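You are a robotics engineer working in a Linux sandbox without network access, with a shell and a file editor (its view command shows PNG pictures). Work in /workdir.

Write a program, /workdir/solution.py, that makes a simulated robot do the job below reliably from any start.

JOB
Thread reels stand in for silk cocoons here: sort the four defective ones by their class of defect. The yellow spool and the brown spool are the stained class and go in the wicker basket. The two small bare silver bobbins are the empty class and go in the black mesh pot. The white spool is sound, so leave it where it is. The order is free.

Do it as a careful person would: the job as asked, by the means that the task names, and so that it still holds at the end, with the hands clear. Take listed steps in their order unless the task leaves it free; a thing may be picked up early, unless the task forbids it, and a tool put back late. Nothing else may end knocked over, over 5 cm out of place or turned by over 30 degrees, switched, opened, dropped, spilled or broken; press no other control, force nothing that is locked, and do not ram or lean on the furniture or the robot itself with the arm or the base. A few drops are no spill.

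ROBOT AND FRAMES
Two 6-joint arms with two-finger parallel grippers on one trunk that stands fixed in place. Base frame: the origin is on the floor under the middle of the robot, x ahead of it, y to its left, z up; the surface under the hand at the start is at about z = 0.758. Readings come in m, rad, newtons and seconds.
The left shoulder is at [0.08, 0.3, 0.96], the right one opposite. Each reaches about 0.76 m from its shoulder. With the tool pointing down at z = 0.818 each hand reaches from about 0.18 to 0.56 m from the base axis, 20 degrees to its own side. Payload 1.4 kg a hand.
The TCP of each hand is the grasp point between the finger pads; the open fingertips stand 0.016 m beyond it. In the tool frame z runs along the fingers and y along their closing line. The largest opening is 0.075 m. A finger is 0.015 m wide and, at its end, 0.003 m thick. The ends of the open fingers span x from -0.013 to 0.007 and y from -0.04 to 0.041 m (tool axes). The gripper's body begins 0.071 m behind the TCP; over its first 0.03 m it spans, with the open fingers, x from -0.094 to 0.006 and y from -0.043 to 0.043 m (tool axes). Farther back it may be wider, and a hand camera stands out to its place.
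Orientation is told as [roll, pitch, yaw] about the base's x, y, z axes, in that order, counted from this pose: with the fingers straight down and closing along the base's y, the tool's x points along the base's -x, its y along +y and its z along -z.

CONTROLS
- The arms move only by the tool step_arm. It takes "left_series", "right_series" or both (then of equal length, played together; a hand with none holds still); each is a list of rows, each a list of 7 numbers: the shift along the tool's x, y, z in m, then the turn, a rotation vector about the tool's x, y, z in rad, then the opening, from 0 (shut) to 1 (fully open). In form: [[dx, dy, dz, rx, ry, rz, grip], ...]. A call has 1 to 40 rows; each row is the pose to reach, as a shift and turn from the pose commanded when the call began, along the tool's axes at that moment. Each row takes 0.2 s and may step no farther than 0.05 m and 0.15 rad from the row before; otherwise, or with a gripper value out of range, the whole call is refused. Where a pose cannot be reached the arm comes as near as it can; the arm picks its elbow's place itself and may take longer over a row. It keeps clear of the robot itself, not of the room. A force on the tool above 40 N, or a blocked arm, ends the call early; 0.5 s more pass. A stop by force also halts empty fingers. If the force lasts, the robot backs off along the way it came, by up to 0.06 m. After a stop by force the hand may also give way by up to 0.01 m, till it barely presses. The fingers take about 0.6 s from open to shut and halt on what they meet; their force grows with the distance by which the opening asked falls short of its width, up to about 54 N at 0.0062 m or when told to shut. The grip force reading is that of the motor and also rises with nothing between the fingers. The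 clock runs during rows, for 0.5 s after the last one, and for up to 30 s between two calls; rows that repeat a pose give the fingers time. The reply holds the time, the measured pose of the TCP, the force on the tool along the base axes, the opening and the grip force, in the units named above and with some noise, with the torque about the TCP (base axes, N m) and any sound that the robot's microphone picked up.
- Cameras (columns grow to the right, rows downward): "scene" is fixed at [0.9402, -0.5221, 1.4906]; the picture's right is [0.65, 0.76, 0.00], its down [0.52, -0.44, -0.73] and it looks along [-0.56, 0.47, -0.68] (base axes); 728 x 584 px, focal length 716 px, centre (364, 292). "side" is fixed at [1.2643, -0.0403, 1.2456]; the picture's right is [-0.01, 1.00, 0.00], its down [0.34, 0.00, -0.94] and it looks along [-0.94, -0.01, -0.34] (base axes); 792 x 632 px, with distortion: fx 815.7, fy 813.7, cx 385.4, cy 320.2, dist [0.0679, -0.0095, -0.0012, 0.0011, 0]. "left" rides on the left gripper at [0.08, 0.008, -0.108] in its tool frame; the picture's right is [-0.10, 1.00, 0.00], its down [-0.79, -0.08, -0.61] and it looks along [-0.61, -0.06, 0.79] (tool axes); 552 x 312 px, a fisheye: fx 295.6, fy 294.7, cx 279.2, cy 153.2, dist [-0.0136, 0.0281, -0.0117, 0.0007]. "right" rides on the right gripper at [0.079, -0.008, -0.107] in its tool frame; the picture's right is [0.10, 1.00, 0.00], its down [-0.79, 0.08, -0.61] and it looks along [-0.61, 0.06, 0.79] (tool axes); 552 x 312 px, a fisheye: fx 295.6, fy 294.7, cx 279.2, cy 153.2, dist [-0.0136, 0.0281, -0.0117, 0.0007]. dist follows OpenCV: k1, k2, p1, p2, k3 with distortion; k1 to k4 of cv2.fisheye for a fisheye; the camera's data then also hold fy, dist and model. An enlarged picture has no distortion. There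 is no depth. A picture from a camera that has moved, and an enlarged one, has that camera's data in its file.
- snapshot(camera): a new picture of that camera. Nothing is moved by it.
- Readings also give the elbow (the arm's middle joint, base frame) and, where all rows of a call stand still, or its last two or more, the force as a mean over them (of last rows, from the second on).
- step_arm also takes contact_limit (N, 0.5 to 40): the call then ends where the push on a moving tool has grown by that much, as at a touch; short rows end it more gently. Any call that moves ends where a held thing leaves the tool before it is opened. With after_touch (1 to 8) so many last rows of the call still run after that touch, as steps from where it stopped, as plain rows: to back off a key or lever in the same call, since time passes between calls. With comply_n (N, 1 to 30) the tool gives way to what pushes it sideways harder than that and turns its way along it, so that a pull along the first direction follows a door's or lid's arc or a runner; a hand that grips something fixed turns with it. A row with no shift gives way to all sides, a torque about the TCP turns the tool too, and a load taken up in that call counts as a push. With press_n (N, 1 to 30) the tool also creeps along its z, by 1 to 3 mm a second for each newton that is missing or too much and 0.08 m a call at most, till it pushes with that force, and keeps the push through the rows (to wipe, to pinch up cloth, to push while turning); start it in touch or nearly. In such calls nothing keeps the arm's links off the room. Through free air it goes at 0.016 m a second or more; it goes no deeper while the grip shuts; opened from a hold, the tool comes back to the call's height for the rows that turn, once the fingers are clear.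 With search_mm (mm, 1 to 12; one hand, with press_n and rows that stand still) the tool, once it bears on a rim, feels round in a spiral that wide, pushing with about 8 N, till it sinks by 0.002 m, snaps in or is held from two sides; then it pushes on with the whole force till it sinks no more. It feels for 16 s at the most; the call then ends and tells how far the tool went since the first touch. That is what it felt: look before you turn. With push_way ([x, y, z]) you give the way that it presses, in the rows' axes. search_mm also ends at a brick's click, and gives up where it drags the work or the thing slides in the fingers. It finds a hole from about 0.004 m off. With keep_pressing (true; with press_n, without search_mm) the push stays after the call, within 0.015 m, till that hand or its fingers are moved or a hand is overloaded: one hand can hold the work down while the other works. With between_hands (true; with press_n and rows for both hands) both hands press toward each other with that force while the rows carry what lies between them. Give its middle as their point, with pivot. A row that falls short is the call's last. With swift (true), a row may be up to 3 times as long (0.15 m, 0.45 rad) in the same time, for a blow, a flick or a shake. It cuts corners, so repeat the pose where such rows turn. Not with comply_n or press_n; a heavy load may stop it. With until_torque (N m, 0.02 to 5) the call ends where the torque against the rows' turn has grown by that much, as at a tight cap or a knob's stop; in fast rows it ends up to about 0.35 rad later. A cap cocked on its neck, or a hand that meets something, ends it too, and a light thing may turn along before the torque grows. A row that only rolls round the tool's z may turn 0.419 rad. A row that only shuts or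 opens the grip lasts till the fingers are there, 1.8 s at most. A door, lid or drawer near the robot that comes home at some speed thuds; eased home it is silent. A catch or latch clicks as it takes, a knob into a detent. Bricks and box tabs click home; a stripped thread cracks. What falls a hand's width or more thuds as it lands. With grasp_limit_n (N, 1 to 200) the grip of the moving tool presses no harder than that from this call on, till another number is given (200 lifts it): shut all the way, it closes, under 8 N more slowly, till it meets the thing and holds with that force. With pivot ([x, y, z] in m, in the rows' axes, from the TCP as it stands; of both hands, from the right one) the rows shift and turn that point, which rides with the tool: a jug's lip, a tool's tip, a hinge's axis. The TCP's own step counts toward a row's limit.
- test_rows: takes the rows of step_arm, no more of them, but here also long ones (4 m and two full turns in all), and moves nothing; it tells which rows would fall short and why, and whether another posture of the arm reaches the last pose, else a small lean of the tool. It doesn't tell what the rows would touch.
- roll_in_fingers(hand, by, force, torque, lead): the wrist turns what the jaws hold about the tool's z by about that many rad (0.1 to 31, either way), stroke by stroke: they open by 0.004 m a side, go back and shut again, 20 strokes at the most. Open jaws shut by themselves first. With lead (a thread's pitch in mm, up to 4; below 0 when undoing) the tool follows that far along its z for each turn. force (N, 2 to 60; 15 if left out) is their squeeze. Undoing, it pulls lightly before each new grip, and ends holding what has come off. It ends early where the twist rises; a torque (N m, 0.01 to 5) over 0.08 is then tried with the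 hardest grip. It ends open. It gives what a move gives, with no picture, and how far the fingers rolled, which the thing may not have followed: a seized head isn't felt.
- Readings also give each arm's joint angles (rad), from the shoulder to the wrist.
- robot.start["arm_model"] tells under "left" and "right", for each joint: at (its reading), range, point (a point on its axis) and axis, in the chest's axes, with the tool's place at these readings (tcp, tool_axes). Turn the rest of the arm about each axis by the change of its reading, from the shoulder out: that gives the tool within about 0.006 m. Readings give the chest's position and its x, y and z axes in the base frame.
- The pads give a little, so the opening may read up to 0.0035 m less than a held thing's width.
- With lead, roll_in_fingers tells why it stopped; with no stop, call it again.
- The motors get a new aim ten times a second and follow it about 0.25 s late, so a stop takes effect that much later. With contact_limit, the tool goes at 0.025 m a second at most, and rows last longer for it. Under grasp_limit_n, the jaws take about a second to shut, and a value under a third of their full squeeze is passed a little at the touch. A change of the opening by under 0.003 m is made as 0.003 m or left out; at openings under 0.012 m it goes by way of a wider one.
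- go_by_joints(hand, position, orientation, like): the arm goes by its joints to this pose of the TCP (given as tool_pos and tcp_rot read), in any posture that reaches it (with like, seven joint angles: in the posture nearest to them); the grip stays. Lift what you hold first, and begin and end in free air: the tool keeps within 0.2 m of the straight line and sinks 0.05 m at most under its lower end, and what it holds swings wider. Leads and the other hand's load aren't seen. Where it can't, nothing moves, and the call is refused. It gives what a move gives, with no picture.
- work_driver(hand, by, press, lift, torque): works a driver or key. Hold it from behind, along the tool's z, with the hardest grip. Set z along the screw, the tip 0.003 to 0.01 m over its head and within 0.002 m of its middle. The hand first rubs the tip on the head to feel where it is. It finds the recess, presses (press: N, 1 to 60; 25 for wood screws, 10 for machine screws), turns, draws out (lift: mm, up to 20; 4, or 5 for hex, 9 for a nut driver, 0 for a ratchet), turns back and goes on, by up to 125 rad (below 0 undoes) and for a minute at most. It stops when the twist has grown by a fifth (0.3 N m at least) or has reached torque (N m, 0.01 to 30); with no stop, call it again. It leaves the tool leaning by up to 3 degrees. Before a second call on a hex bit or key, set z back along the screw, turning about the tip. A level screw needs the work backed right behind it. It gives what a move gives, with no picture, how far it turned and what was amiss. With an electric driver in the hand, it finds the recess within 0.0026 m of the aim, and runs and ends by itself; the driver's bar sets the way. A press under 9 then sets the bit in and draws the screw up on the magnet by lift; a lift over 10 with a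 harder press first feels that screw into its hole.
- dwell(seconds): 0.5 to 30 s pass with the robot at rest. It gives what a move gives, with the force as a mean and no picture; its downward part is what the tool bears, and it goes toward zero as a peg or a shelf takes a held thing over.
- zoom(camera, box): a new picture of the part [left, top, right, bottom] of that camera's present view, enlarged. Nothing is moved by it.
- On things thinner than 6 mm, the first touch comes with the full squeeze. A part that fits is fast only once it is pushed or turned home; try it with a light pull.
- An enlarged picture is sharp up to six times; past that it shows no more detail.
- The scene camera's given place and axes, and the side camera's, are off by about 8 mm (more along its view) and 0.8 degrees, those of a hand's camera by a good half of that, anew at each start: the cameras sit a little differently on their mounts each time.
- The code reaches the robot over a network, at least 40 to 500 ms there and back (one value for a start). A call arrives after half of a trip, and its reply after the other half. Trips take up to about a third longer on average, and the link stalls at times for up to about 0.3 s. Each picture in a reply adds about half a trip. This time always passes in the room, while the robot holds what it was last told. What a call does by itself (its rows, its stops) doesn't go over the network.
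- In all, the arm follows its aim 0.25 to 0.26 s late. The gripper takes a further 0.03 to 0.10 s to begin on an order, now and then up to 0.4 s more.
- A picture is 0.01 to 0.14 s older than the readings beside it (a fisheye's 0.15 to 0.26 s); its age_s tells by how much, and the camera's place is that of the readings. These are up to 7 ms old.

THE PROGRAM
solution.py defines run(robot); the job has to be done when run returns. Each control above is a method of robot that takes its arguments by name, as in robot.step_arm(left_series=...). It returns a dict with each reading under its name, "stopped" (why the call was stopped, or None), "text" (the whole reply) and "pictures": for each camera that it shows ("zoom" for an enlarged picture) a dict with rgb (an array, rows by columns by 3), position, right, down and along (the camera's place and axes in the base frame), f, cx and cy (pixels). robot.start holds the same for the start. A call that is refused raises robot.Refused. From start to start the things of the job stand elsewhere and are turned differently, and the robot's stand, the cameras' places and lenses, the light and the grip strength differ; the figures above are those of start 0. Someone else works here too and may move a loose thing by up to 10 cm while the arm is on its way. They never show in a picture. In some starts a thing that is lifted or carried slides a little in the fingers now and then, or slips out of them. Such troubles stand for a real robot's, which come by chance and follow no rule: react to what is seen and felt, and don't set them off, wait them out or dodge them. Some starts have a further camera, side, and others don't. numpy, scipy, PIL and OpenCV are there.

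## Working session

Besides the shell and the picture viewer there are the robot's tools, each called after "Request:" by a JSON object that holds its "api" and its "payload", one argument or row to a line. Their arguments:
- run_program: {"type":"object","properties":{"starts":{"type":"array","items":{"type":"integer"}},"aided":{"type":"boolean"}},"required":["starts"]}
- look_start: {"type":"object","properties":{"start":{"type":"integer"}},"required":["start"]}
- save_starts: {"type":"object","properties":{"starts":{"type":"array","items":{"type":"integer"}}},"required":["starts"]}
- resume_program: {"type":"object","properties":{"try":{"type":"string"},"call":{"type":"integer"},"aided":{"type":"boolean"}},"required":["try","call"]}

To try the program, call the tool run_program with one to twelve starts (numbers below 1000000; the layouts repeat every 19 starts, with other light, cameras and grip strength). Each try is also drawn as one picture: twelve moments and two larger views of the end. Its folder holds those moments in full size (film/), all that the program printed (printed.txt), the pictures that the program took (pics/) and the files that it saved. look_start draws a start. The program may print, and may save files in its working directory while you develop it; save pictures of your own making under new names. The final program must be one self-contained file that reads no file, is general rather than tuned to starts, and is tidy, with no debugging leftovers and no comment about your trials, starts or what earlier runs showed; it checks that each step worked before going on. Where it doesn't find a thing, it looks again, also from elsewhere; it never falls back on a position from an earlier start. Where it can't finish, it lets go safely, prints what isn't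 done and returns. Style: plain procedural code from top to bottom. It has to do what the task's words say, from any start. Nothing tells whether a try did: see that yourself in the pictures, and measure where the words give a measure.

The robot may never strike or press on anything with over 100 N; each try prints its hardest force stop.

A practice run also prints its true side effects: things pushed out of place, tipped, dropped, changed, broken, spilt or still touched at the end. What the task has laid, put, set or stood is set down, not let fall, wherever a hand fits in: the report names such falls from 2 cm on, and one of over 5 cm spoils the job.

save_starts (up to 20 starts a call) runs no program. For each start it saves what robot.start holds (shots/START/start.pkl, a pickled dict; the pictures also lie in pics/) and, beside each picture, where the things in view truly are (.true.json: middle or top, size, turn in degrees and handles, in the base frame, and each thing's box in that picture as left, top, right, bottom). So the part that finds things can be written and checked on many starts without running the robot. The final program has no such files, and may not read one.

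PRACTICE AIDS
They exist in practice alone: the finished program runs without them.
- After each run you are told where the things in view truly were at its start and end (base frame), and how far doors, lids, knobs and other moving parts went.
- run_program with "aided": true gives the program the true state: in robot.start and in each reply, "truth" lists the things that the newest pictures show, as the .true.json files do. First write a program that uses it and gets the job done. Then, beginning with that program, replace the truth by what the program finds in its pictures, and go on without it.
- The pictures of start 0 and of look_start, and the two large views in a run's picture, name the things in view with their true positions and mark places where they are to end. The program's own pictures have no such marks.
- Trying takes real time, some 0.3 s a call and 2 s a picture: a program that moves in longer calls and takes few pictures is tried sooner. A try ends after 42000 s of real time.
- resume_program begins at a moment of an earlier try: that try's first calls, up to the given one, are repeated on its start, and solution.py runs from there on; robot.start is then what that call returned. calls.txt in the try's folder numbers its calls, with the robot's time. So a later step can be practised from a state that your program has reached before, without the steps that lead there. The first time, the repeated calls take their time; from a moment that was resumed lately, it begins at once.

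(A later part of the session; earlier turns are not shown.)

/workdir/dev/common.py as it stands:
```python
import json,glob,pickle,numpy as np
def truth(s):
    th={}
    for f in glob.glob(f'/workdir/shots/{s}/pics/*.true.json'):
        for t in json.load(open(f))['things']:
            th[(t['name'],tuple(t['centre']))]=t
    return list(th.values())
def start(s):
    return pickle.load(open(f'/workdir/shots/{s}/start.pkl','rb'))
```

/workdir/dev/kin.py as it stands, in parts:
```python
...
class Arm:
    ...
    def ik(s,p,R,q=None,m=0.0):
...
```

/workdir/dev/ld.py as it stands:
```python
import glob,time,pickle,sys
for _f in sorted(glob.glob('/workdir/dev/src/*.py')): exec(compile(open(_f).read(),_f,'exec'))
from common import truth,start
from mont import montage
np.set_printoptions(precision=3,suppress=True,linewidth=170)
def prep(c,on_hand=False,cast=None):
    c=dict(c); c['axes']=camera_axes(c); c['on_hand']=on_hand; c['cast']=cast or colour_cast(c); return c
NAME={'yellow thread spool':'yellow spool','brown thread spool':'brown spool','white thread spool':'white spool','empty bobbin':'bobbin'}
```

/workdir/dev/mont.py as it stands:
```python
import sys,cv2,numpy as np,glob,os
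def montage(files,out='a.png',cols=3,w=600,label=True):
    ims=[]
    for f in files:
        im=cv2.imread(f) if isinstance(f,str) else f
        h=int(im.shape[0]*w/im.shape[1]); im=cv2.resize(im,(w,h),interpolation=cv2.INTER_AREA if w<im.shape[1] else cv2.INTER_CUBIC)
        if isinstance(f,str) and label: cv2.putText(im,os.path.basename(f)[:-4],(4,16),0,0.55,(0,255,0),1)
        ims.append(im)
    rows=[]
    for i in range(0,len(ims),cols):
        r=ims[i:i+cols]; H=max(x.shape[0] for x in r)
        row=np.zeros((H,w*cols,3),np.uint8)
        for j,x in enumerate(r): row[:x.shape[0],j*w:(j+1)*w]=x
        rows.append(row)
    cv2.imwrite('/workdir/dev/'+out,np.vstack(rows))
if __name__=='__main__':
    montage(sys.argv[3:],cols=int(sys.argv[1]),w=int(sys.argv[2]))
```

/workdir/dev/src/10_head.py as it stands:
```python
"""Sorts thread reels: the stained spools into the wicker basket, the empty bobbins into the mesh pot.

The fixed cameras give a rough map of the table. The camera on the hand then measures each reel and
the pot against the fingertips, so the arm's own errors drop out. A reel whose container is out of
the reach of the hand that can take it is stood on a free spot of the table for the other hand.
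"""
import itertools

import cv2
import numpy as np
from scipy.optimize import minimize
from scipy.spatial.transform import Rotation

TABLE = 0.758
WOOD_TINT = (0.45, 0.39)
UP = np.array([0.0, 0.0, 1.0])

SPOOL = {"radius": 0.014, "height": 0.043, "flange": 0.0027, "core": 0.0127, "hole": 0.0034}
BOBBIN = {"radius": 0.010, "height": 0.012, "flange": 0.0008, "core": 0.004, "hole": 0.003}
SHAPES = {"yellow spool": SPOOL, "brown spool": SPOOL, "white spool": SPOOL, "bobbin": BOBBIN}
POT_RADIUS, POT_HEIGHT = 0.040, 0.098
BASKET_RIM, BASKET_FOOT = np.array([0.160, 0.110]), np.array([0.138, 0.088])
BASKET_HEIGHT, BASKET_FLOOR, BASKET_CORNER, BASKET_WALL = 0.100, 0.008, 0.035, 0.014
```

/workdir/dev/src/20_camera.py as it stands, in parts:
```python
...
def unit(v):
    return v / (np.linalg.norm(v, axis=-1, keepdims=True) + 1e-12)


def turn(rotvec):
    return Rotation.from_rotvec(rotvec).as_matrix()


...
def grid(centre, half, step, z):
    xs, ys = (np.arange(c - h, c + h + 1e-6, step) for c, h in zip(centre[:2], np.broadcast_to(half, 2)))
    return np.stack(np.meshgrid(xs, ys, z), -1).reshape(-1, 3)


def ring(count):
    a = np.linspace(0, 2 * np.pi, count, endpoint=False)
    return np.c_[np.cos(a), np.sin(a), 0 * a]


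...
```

View /workdir/dev/a.png

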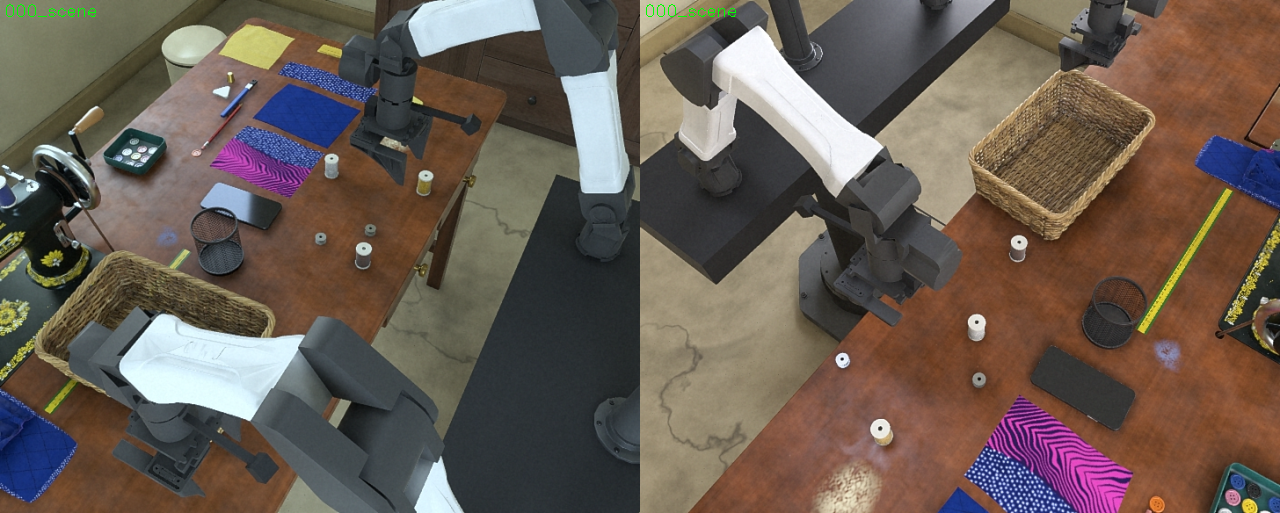

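```bash
cd /workdir/dev
cat >> src/10_head.py <<'EOF'

FINGERS_DOWN = np.diag([-1.0, 1.0, -1.0])
SIDE = {"left": 1, "right": -1}
FULL_OPENING = 0.075
GRIP_FORCE = 20
# The hand in its tool frame: the camera's place, the outline of a finger as the camera sees it, the
# finger's sections (z, farthest x, thickness) and the point where the wrist's last two axes cross.
HAND_CAMERA = np.array([0.080, 0.008, -0.108])
FINGER_OUTLINE = np.array([[-0.025, 0.0001, -0.005], [-0.0055, 0, 0.016], [0.0065, 0, 0.016],
                           [0.0065, 0.0026, 0.016], [0.007, 0.0078, -0.0122], [0.007, 0.0141, -0.028]])
FINGER_SECTIONS = [(0.016, -0.006, 0.003), (0.007, -0.014, 0.005), (-0.002, -0.022, 0.006),
                   (-0.012, -0.031, 0.008), (-0.021, -0.039, 0.012), (-0.030, -0.046, 0.015),
                   (-0.040, -0.061, 0.018), (-0.051, -0.094, 0.022), (-0.068, -0.094, 0.022)]
WRIST = np.array([-0.044, 0.0, -0.167])
UPPER_ARM, FOREARM, WRIST_LINK = 0.264, 0.252, 0.074
EOF
cat > src/40_plan.py <<'EOF'


# ---------------------------------------------------------------- planning on the map
# A pose is a pair: the TCP's position and the tool's axes as the columns of a matrix.

def tool_axes(yaw, tilt):
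    """The fingers close level and lean from straight down by tilt toward the compass direction yaw."""
    return turn(yaw * UP) @ turn([0, -tilt, 0]) @ FINGERS_DOWN


def bearing(job, hand, point):
    dx, dy = point[:2] - job.pivot[hand][:2]
    return np.arctan2(dy, dx)


def spare_reach(job, hand, position, axes):
    """How far the arm is from being stretched at a pose; below zero also where the wrist is at a limit."""
    position, axes = to_arm(job, hand, (position, axes))
    wrist = position + axes @ WRIST - job.pivot[hand]
    out = unit(wrist * [1, 1, 0])
    normal = np.cross(UP, out)
    link = unit(axes[:, 2] - (axes[:, 2] @ normal) * normal)
    span = wrist - WRIST_LINK * link - 0.02 * out
    length = np.linalg.norm(span)
    fold = np.arccos(np.clip((FOREARM ** 2 + length ** 2 - UPPER_ARM ** 2) / (2 * FOREARM * length), -1, 1))
    bend = np.arctan2(span[2], span @ out) - fold - np.arctan2(link[2], link @ out)
    roll = np.arccos(np.clip(axes[:, 0] @ np.cross(normal, link), -1, 1))
    return min(UPPER_ARM + FOREARM - 0.012 - length, 0.3 * (1.70 - bend), 0.3 * (1.9 - roll), length - 0.17)


def raised(job, hand, pose, height):
    """The pose lifted to a height, and drawn toward the shoulder as far as the arm's reach demands."""
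    position = np.r_[pose[0][:2], max(height, pose[0][2])]
    inward = unit((job.pivot[hand] - position) * [1, 1, 0])
    for _ in range(30):
        short = -spare_reach(job, hand, position, pose[1])
        if short <= 0:
            break
        position = position + inward * np.clip(short, 0.002, 0.01)
    return position, pose[1]


def hand_points(opening, held=None):
    """Points on the hand's surface and on what it holds, in the tool frame."""
    points = [[x, side * (opening / 2 + y), z]
              for z, far, thick in FINGER_SECTIONS for side in (-1, 1) for y in (0, thick)
              for x in np.linspace(far, 0.007, int((0.007 - far) / 0.013) + 2)]
    points += itertools.product(np.linspace(-0.094, 0.007, 5), np.linspace(-0.044, 0.044, 5), [-0.075])
    points += itertools.product(np.linspace(0.0, 0.07, 6), [0.0], [-0.116])
    points += [[0.088 + 0.017 * x, y, -0.122 + 0.017 * z] for x, z, _ in ring(8) for y in (-0.018, 0, 0.018)]
    points = np.array(points)
    return points if held is None else np.vstack([points, reel_points(held)])


def reel_points(reel):
    shape, axis = SHAPES[reel["kind"]], reel["axis"]
    across = unit(np.cross(axis, [0.3, 0.9, 0.1]))
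    rim = shape["radius"] * ring(12)[:, :2] @ [across, np.cross(axis, across)]
    return np.vstack([reel["centre"] + rim + end * shape["height"] * axis for end in (-0.5, 0, 0.5)])


def basket_depth(job, points):
    """How far points lie inside the basket's outer wall (negative outside), at their height."""
    local = np.abs((points - [*job.basket[:2], 0]) @ turn(job.basket[2] * UP))[..., :2]
    rise = np.clip((points[..., 2:] - TABLE) / BASKET_HEIGHT, 0, 1)
    q = local - BASKET_FOOT - rise * (BASKET_RIM - BASKET_FOOT) + BASKET_CORNER
    return BASKET_CORNER - np.linalg.norm(np.maximum(q, 0), axis=-1) - np.minimum(q.max(-1), 0)


def clearance(job, points, but=None):
    """Least distance of the points (..., n, 3) from the pot, the basket and the reels other than but."""
    height = points[..., 2] - TABLE
    gaps = [np.full(height.shape, 0.2)]
    if job.pot is not None:
        wall = np.abs(np.linalg.norm(points[..., :2] - job.pot[:2], axis=-1) - POT_RADIUS + 0.001)
        gaps.append(np.hypot(wall, np.maximum(height - POT_HEIGHT, 0)) - 0.0015)
    if job.basket is not None:
        wall = np.abs(basket_depth(job, points) - BASKET_WALL / 2)
        gaps.append(np.hypot(wall, np.maximum(height - BASKET_HEIGHT + BASKET_WALL / 2, 0)) - BASKET_WALL / 2)
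    for reel in job.reels:
        if reel is not but:
            shape, offset = SHAPES[reel["kind"]], points - reel["centre"]
            along = np.abs(offset @ reel["axis"])
            across = np.sqrt(np.maximum(np.sum(offset ** 2, -1) - along ** 2, 0))
            gaps.append(np.hypot(np.maximum(across - shape["radius"], 0), np.maximum(along - shape["height"] / 2, 0)))
    return np.min(gaps, axis=0).min(-1)


def between(first, last, step, step_angle=0.13):
    """Poses in even steps along the straight way from first (left out) to last."""
    spin = Rotation.from_matrix(first[1].T @ last[1]).as_rotvec()
    count = int(max(np.linalg.norm(last[0] - first[0]) / step, np.linalg.norm(spin) / step_angle)) + 1
    return [(first[0] + t * (last[0] - first[0]), first[1] @ turn(t * spin)) for t in np.arange(1, count + 1) / count]


def swept(points, poses):
    return np.vstack([position + points @ axes.T for position, axes in poses])


def way_clearance(job, points, first, last, but=None):
    return clearance(job, swept(points, [first] + between(first, last, 0.008, 0.08)), but)


def stands(reel):
    return abs(reel["axis"][2]) > 0.7


def grasps(job, hand, reel):
    """The ways in which a hand can take a reel, cheapest first."""
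    shape, centre = SHAPES[reel["kind"]], reel["centre"]
    out = bearing(job, hand, centre)
    if stands(reel):
        foot = centre[2] - shape["height"] / 2
        ways = [(out + a, 2 * shape["radius"]) for a in np.radians(np.arange(-90, 91, 15))]
    else:
        foot = centre[2] - shape["radius"]
        along = np.arctan2(reel["axis"][1], reel["axis"][0])
        ways = [(along + k * np.pi / 2, shape["height"] if k % 2 else 2 * shape["radius"]) for k in range(4)]
    tips_up = (0.016 if stands(reel) else 0.004) if shape is SPOOL else 0.002
    top = reel_points(reel)[:, 2].max()
    found = []
    for (yaw, width), tilt in itertools.product(ways, np.radians(np.arange(5, 46, 5))):
        axes = tool_axes(yaw, tilt)
        position = centre - axes @ ([-0.002, 0, 0.002] if tips_up > 0.01 else [-0.001, 0, 0.009])
        position[2] = foot + tips_up - (axes @ [0.0065, 0, 0.016])[2]
        spare = spare_reach(job, hand, position + (top - foot) * UP, axes)
        if min(spare, spare_reach(job, hand, position, axes)) < 0.002:
            continue
        for play in (0.012, 0.007):
            opening = min(width + 2 * play, FULL_OPENING)
            points = hand_points(opening)
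            gap = way_clearance(job, points, (position, axes), (position + 0.06 * UP, axes), reel)
            camera_gap = (position + points[-24:] @ axes.T)[:, 2].min() - TABLE
            if gap < 0.004 or camera_gap < 0.015:
                continue
            twist = abs((yaw - out + np.pi) % (2 * np.pi) - np.pi)
            cost = (0.03 / min(gap, 0.025) + 0.8 * twist + 2 * abs(tilt - 0.26) + 60 * (0.012 - play)
                    + 40 * max(0.02 - spare, 0) + 0.3 * (width > 0.04))
            found.append({"pose": (position, axes), "yaw": yaw, "tilt": tilt, "width": width, "opening": opening,
                          "rise": top - foot - tips_up, "cost": cost,
                          "held": dict(reel, centre=(centre - position) @ axes, axis=reel["axis"] @ axes)})
    return sorted(found, key=lambda grasp: grasp["cost"])


def resting_pose(held, place, axes):
    """The pose at which the held reel is over a place and its lowest point is at that place's height."""
    position = place - axes @ held["centre"]
    position[2] = place[2] - (reel_points(held) @ axes.T)[:, 2].min()
    return position, axes


def best_set_down(job, hand, grasp, places, costs, but, wanted_gap):
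    """The cheapest pose for setting the held reel down at one of the places, leaning as it was taken."""
    held = grasp["held"]
    points = hand_points(min(grasp["width"] + 0.016, FULL_OPENING), held)
    out = bearing(job, hand, places.mean(0))
    options = []
    for twist in np.radians(np.arange(-75, 76, 15)):
        axes = tool_axes(out + twist, grasp["tilt"])
        positions = places + resting_pose(held, np.zeros(3), axes)[0]
        gaps = clearance(job, positions[:, None] + points @ axes.T, but)
        options += [(cost + 0.5 * abs(twist), gap, place, (position, axes))
                    for cost, gap, place, position in zip(costs, gaps, places, positions) if gap > 0.008]
    best = None
    for cost, gap, place, pose in sorted(options, key=lambda o: o[0] + 0.1 / min(o[1], wanted_gap)):
        if best and cost + 0.1 / min(gap, wanted_gap) >= best["cost"]:
            break
        spare = min(spare_reach(job, hand, *pose), spare_reach(job, hand, pose[0] + 0.03 * UP, pose[1]))
        if spare > 0.002:
            gap = way_clearance(job, points, pose, raised(job, hand, pose, pose[0][2] + 0.12), but)
            cost += 0.1 / np.clip(gap, 1e-3, wanted_gap) + 30 * max(0.02 - spare, 0)
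            if gap > 0.008 and (best is None or cost < best["cost"]):
                best = {"pose": pose, "place": place, "cost": cost, "gap": gap}
    return best


def basket_set_down(job, hand, grasp, reel):
    places = grid(job.basket, 0.13, 0.015, TABLE + BASKET_FLOOR)
    places = places[(basket_depth(job, places) > 0.045) & (np.linalg.norm(places - job.pivot[hand], axis=1) < 0.7)]
    return best_set_down(job, hand, grasp, places, np.zeros(len(places)), reel, 0.04) if len(places) else None


def relay_set_down(job, hand, grasp, reel, other):
    """A set-down on bare table from where the other hand can take the reel on."""
    places = grid([0.5, 0.0], [0.2, 0.3], 0.015, TABLE)
    far = np.linalg.norm((places - job.pivot[other])[:, :2], axis=1)
    near = np.linalg.norm((places - job.pivot[hand])[:, :2], axis=1)
    edge = np.array([cv2.pointPolygonTest(job.table_outline, tuple(p[:2] * 1000), True) / 1000 for p in places])
    bare = np.array([np.sum(np.linalg.norm(job.wood - p[:2], axis=1) < 0.03) / 113 for p in places])
    costs = (25 * np.maximum(far - 0.50, 0) + 40 * np.maximum(0.08 - edge, 0) + 2 * np.maximum(0.9 - bare, 0)
             + 0.06 / np.clip(clearance(job, places[:, None] + [0.02 * UP, 0.1 * UP], reel), 1e-3, 0.09))
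    usable = (edge > 0.03) & (far < 0.62) & (near < 0.64)
    if job.basket is not None:
        usable &= basket_depth(job, places) < 0
    if job.pot is not None:
        usable &= np.linalg.norm(places - job.pot, axis=1) > POT_RADIUS
    return best_set_down(job, hand, grasp, places[usable], costs[usable], reel, 0.035) if usable.any() else None


def pot_release(job, hand, grasp, reel):
    """The lowest pose at which the held bobbin is inside the pot's rim and the hand is clear of it."""
    held = grasp["held"]
    points = hand_points(grasp["width"] + 0.008, held)
    out = bearing(job, hand, job.pot)
    forward = np.array([np.cos(out), np.sin(out), 0])
    best = None
    for twist, tilt, ahead in itertools.product(np.radians([0, -20, 20, -40, 40]), np.radians(np.arange(15, 81, 5)),
                                                (0.0, 0.006, -0.006, -0.012)):
        axes = tool_axes(out + twist, tilt)
        heights = POT_HEIGHT + np.arange(0.03, -0.06, -0.003)
        positions = job.pot + ahead * forward + heights[:, None] * UP - axes @ held["centre"]
        if min(spare_reach(job, hand, positions[i], axes) for i in (0, 12)) < 0.002:
            continue
        shell = positions[:, None] + points @ axes.T
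        clear = ((clearance(job, shell, reel) > 0.007) & (clearance(job, shell[:, -60:-36], reel) > 0.015)
                 & (shell[..., 2].min(-1) > TABLE + 0.02))
        lowest = np.argmin(np.r_[clear, False]) - 1
        cost = 30 * heights[lowest] + 0.5 * abs(twist) + 0.3 * tilt + 25 * abs(ahead)
        if lowest >= 0 and (best is None or cost < best["cost"]):
            best = {"pose": (positions[lowest], axes), "cost": cost, "tilt": tilt, "height": heights[lowest]}
    return best
EOF
cat > src/50_move.py <<'EOF'


# ---------------------------------------------------------------- moving the arms
# An arm's readings differ from the map by a shift and a lean, which its camera measures as it works.

def to_arm(job, hand, pose):
    return pose[0] + job.shift[hand], job.lean[hand] @ pose[1]


def read_pose(job, hand):
    axes = Rotation.from_euler("xyz", job.readings[hand + "_tcp_rot"]).as_matrix() @ FINGERS_DOWN
    return np.array(job.readings[hand + "_tool_pos"]), axes


def map_pose(job, hand):
    position, axes = read_pose(job, hand)
    return position - job.shift[hand], job.lean[hand].T @ axes


def width(job, hand):
    return job.readings[hand + "_grip_width"]


def play(job, hand, poses, step=0.025, **options):
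    """Moves straight through poses on the map with the present grip; returns why it stopped early, or None."""
    way = [read_pose(job, hand)]
    for pose in poses:
        way += between(way[-1], to_arm(job, hand, pose), step)
    for first in range(0, len(way) - 1, 38):
        origin, axes = way[first]
        rows = [[*((p - origin) @ axes), *Rotation.from_matrix(axes.T @ r).as_rotvec(), job.grip[hand]]
                for p, r in way[first + 1:first + 39]]
        job.readings = job.robot.step_arm(**{hand + "_series": np.array(rows + rows[-1:]).tolist()}, **options)
        trace("play", hand, "%.1f" % job.readings["t"], "to", poses[-1][0].round(4), "miss", ((map_pose(job, hand)[0] - poses[-1][0]) * 1e3).round(1), "F", job.readings[hand + "_force"], "w", width(job, hand), job.readings["stopped"] or "", options or "")
        if job.readings["stopped"]:
            return job.readings["stopped"]
    return None


def settle(job, hand, pose, within, step=0.012):
    """Moves to a pose and repeats the move until the soft joints have brought the tool there."""
    for _ in range(5):
        stopped = play(job, hand, [pose], step)
        if stopped or np.linalg.norm(map_pose(job, hand)[0] - pose[0]) < within:
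            return stopped
    return None


def set_grip(job, hand, opening, rows=3, **options):
    job.grip[hand] = float(np.clip(opening / FULL_OPENING, 0, 1))
    job.readings = job.robot.step_arm(**{hand + "_series": [[0] * 6 + [job.grip[hand]]] * rows}, **options)
    trace("grip", hand, round(opening, 4), "w", width(job, hand), job.readings[hand + "_gripper_force"], job.readings["stopped"] or "")


def travel(job, hand, goal, held=None, but=None, margin=0.03):
    """Goes up, across and down to a pose, as low as clears everything; returns why it stopped early, or None."""
    start = map_pose(job, hand)
    points = hand_points(max(width(job, hand), job.grip[hand] * FULL_OPENING), held)
    best = None
    for height in np.arange(min(start[0][2], goal[0][2]), TABLE + 0.25, 0.015):
        way = [raised(job, hand, start, height), raised(job, hand, goal, height), goal]
        across = swept(points, [way[0]] + between(way[0], way[1], 0.012))
        gap = min(clearance(job, across, but), across[:, 2].min() - TABLE)
        if best is None or gap > best[0]:
            best = gap, way
        if gap >= margin:
            break
    rise, over, goal = best[1]
    if rise[0][2] > start[0][2] + 0.005:
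        stopped = settle(job, hand, rise, 0.008, 0.02)
        if stopped:
            return stopped
    return play(job, hand, [over, goal])


def park(job, hand):
    """Swings an arm out to its side, where it hides nothing and leaves room for the other."""
    yaw = SIDE[hand] * np.radians(55)
    position = job.pivot[hand] + [0.31 * np.cos(yaw), 0.31 * np.sin(yaw), -0.03] - job.shift[hand]
    if np.linalg.norm(map_pose(job, hand)[0] - position) > 0.06:
        travel(job, hand, (position, tool_axes(yaw, 0.0)), margin=0.045)
EOF
cat > t_plan.py <<'EOF'
from ld import *
from types import SimpleNamespace
import kin
def mk(s):
    T=truth(s); g=lambda n:[t for t in T if n in t['name']]
    job=SimpleNamespace(shift={h:np.zeros(3) for h in SIDE},lean={h:np.eye(3) for h in SIDE},pivot={h:np.array([.06,.3*SIDE[h],.96]) for h in SIDE})
    job.reels=[{'kind':NAME[t['name']],'centre':np.array(t['centre']),'axis':UP} for t in T if t['name'] in NAME]
    job.pot=np.r_[g('pot')[0]['centre'][:2],TABLE]; b=g('basket')[0]; job.basket=np.r_[b['centre'][:2],np.radians(b['yaw'])]
    d=g('drawer'); x0=(d[0]['centre'][0] if d else {6:.511,10:.561}[s%19])-0.14
    job.wood=grid([x0+.3,0],[.3,.7],.005,0)[:,:2]; job.table_outline=cv2.convexHull((job.wood*1000).astype(np.float32))
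    return job
if __name__=='__main__':
  job=mk(0); arm=kin.Arm(start(0)['arm_model']['right']); rng=np.random.default_rng(0); bad=0;n=0
  for i in range(150):
    p=np.array([rng.uniform(.3,.75),rng.uniform(-.5,.1),rng.uniform(.77,1.0)]); R=tool_axes(bearing(job,'right',p)+rng.uniform(-1.7,1.7),rng.uniform(0,1.2))
    if spare_reach(job,'right',p,R)>0: n+=1; bad+=arm.ik(p,R)[1]>1e-3
  print('ik',n,bad)
  for s in range(19):
    job=mk(s); t0=time.time(); o=''
    for kind in ('brown spool','yellow spool','bobbin','bobbin'):
        reel=[r for r in job.reels if r['kind']==kind and not r.get('done')][0]
        G=grasps(job,'right',reel)
        if not G: o+=f'{kind}: NO GRASP | '; continue
        g=G[0]; o+=f"{kind[:2]} t{np.degrees(g['tilt']):.0f} y{np.degrees(g['yaw']-bearing(job,'right',reel['centre'])):.0f} c{g['cost']:.1f} "
        if kind=='bobbin':
            r=pot_release(job,'right',g,reel); o+=(f"pot t{np.degrees(r['tilt']):.0f} h{r['height']*1e3:.0f}" if r else 'NOPOT')+' | '
            job.reels=[x for x in job.reels if x is not reel]; continue
        r=relay_set_down(job,'right',g,reel,'left')
        if not r: o+='NORELAY | '; continue
        o+=f"({r['place'][0]:.2f},{r['place'][1]:.2f}) c{r['cost']:.1f} "; reel['centre']=r['place']+[0,0,.0215]; best=None; seen=set()
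        for g in grasps(job,'left',reel):
            if g['tilt'] in seen: continue
            seen.add(g['tilt']); b=basket_set_down(job,'left',g,reel)
            if b and (best is None or g['cost']+b['cost']<best[0]): best=(g['cost']+b['cost'],g,b)
        if best: _,g,b=best; o+=f"L t{np.degrees(g['tilt']):.0f} c{g['cost']:.1f} gap{b['gap']*1e3:.0f} | "; reel['centre']=b['place']+[0,0,.0215]; reel['done']=True
        else: o+='NOBASKET | '
    print(s,o,'%.0fs'%(time.time()-t0))
EOF
python3 t_plan.py
```

```text
ik 79 0
0 br t15 y0 c1.2 (0.41,-0.06) c3.5 L t15 c1.2 gap34 | ye t15 y0 c1.2 (0.41,-0.06) c3.5 L t30 c1.7 gap27 | bo t15 y0 c1.2 pot t45 h86 | bo t15 y0 c1.2 pot t45 h86 |  8s
1 br t25 y0 c1.6 (0.47,0.08) c3.5 L t30 c1.7 gap42 | ye t15 y0 c1.2 (0.45,0.05) c4.0 L t20 c1.5 gap35 | bo t45 y30 c3.4 pot t30 h71 | bo t15 y0 c1.2 pot t30 h80 |  8s
2 br t35 y0 c2.0 (0.47,0.02) c3.5 L t15 c1.2 gap35 | ye t15 y-15 c1.4 (0.45,0.00) c3.6 L t15 c1.2 gap30 | bo t35 y0 c1.9 pot t45 h86 | bo t20 y0 c1.4 pot t45 h89 |  7s
3 br t15 y0 c1.2 (0.48,0.00) c4.8 L t15 c1.4 gap35 | ye t15 y0 c1.5 (0.48,0.00) c4.8 L t35 c1.9 gap29 | bo t30 y0 c2.0 pot t50 h92 | bo t20 y0 c1.4 pot t50 h92 |  6s
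4 br t15 y0 c1.2 (0.50,-0.04) c6.1 L t30 c1.7 gap39 | ye t15 y0 c1.2 (0.50,-0.04) c6.1 L t25 c1.6 gap31 | bo t15 y0 c1.2 pot t50 h89 | bo t20 y0 c1.4 pot t50 h92 |  6s
5 br t35 y0 c1.9 (0.50,0.11) c3.8 L t20 c1.4 gap36 | ye t15 y0 c1.2 (0.47,0.03) c5.7 L t20 c1.6 gap35 | bo t15 y0 c1.2 pot t45 h86 | bo t35 y0 c1.9 pot t45 h86 |  7s
6 br t30 y15 c2.0 (0.44,-0.04) c4.6 L t25 c1.7 gap31 | ye t15 y0 c1.2 (0.44,-0.06) c5.4 L t25 c1.6 gap24 | bo t15 y0 c1.2 pot t25 h71 | bo t15 y0 c1.2 pot t25 h71 |  8s
7 br t15 y15 c1.8 (0.47,0.02) c3.5 L t15 c1.2 gap38 | ye t15 y0 c1.2 (0.47,0.02) c3.5 L t15 c1.2 gap35 | bo t15 y0 c1.2 pot t25 h71 | bo t15 y0 c1.2 pot t25 h71 |  8s
8 br t45 y45 c3.4 (0.45,-0.10) c5.2 L t30 c2.4 gap44 | ye t15 y0 c1.2 (0.45,-0.12) c5.7 L t30 c1.9 gap22 | bo t15 y0 c1.2 pot t55 h92 | bo t20 y0 c1.4 pot t55 h95 |  5s
9 br t15 y0 c1.3 (0.47,0.02) c3.5 L t15 c1.2 gap35 | ye t25 y-45 c2.9 (0.47,0.02) c3.5 L t35 c1.9 gap38 | bo t20 y0 c1.4 pot t60 h98 | bo t15 y0 c1.2 pot t60 h98 |  6s
10 br t15 y0 c1.2 (0.50,-0.03) c5.0 L t25 c1.6 gap30 | ye t25 y0 c1.6 (0.50,0.00) c4.6 L t35 c1.9 gap21 | bo t15 y0 c1.2 pot t60 h98 | bo t15 y0 c1.2 pot t60 h98 |  6s
11 br t30 y0 c1.7 (0.50,0.06) c3.8 L t15 c1.2 gap36 | ye t20 y0 c1.4 (0.50,0.02) c4.3 L t20 c1.4 gap35 | bo t15 y60 c2.0 pot t70 h104 | bo t15 y0 c1.2 pot t70 h104 |  6s
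12 br t20 y0 c1.4 (0.45,-0.01) c3.6 L t15 c1.2 gap35 | ye t15 y0 c1.2 (0.45,-0.01) c3.6 L t20 c1.4 gap32 | bo t15 y0 c1.2 pot t45 h86 | bo t15 y0 c1.2 pot t45 h86 |  7s
13 br t15 y0 c1.2 (0.48,0.00) c4.8 L t30 c1.7 gap39 | ye t35 y0 c1.9 (0.50,0.05) c3.9 L t15 c1.2 gap32 | bo t15 y0 c1.2 pot t50 h95 | bo t15 y0 c1.2 pot t50 h95 |  6s
14 br t15 y0 c1.4 (0.44,0.02) c4.3 L t25 c1.6 gap30 | ye t15 y0 c1.2 (0.44,0.02) c4.3 L t45 c2.3 gap12 | bo t25 y0 c1.9 pot t30 h74 | bo t20 y0 c1.4 pot t30 h74 |  7s
15 br t15 y0 c1.2 (0.47,0.02) c6.4 L t20 c1.4 gap30 | ye t35 y0 c2.4 (0.50,0.05) c4.3 L t40 c2.7 gap16 | bo t15 y0 c1.2 pot t40 h86 | bo t20 y15 c1.7 pot t40 h86 |  7s
16 br t35 y0 c1.9 (0.50,0.03) c4.3 L t20 c1.8 gap34 | ye t15 y0 c1.2 (0.50,-0.03) c5.0 L t45 c2.3 gap16 | bo t15 y-30 c1.7 pot t65 h101 | bo t15 y0 c1.2 pot t65 h101 |  5s
17 br t15 y0 c1.2 (0.45,-0.01) c3.7 L t25 c1.6 gap30 | ye t20 y0 c1.4 (0.45,-0.01) c3.6 L t30 c1.7 gap22 | bo t15 y0 c1.2 pot t45 h92 | bo t15 y0 c1.2 pot t45 h92 |  7s
18 br t15 y0 c1.2 (0.48,0.00) c4.8 L t20 c1.4 gap34 | ye t15 y-90 c2.5 (0.48,0.00) c4.8 L t30 c1.7 gap25 | bo t15 y0 c1.2 pot t65 h101 | bo t20 y0 c1.4 pot t65 h101 |  6s
```

```bash
cd /workdir; ls; ls dev dev/src; wc -l dev/src/*
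```

```text
__pycache__
dev
pics
runs
shots
solution.py
start0
dev:
a.png
b.png
calib1.py
cam.py
common.py
explib.py
fr.py
geo.py
kin.py
ld.py
m0.png
m1.png
m2.png
mont.py
src
t_col.py
t_cont.py
t_fit.py
t_plan.py
t_reels.py
t_tip.py

dev/src:
10_head.py
20_camera.py
30_find.py
35_containers.py
40_plan.py
50_move.py
   38 dev/src/10_head.py
  139 dev/src/20_camera.py
  124 dev/src/30_find.py
   75 dev/src/35_containers.py
  221 dev/src/40_plan.py
   81 dev/src/50_move.py
  678 total
```

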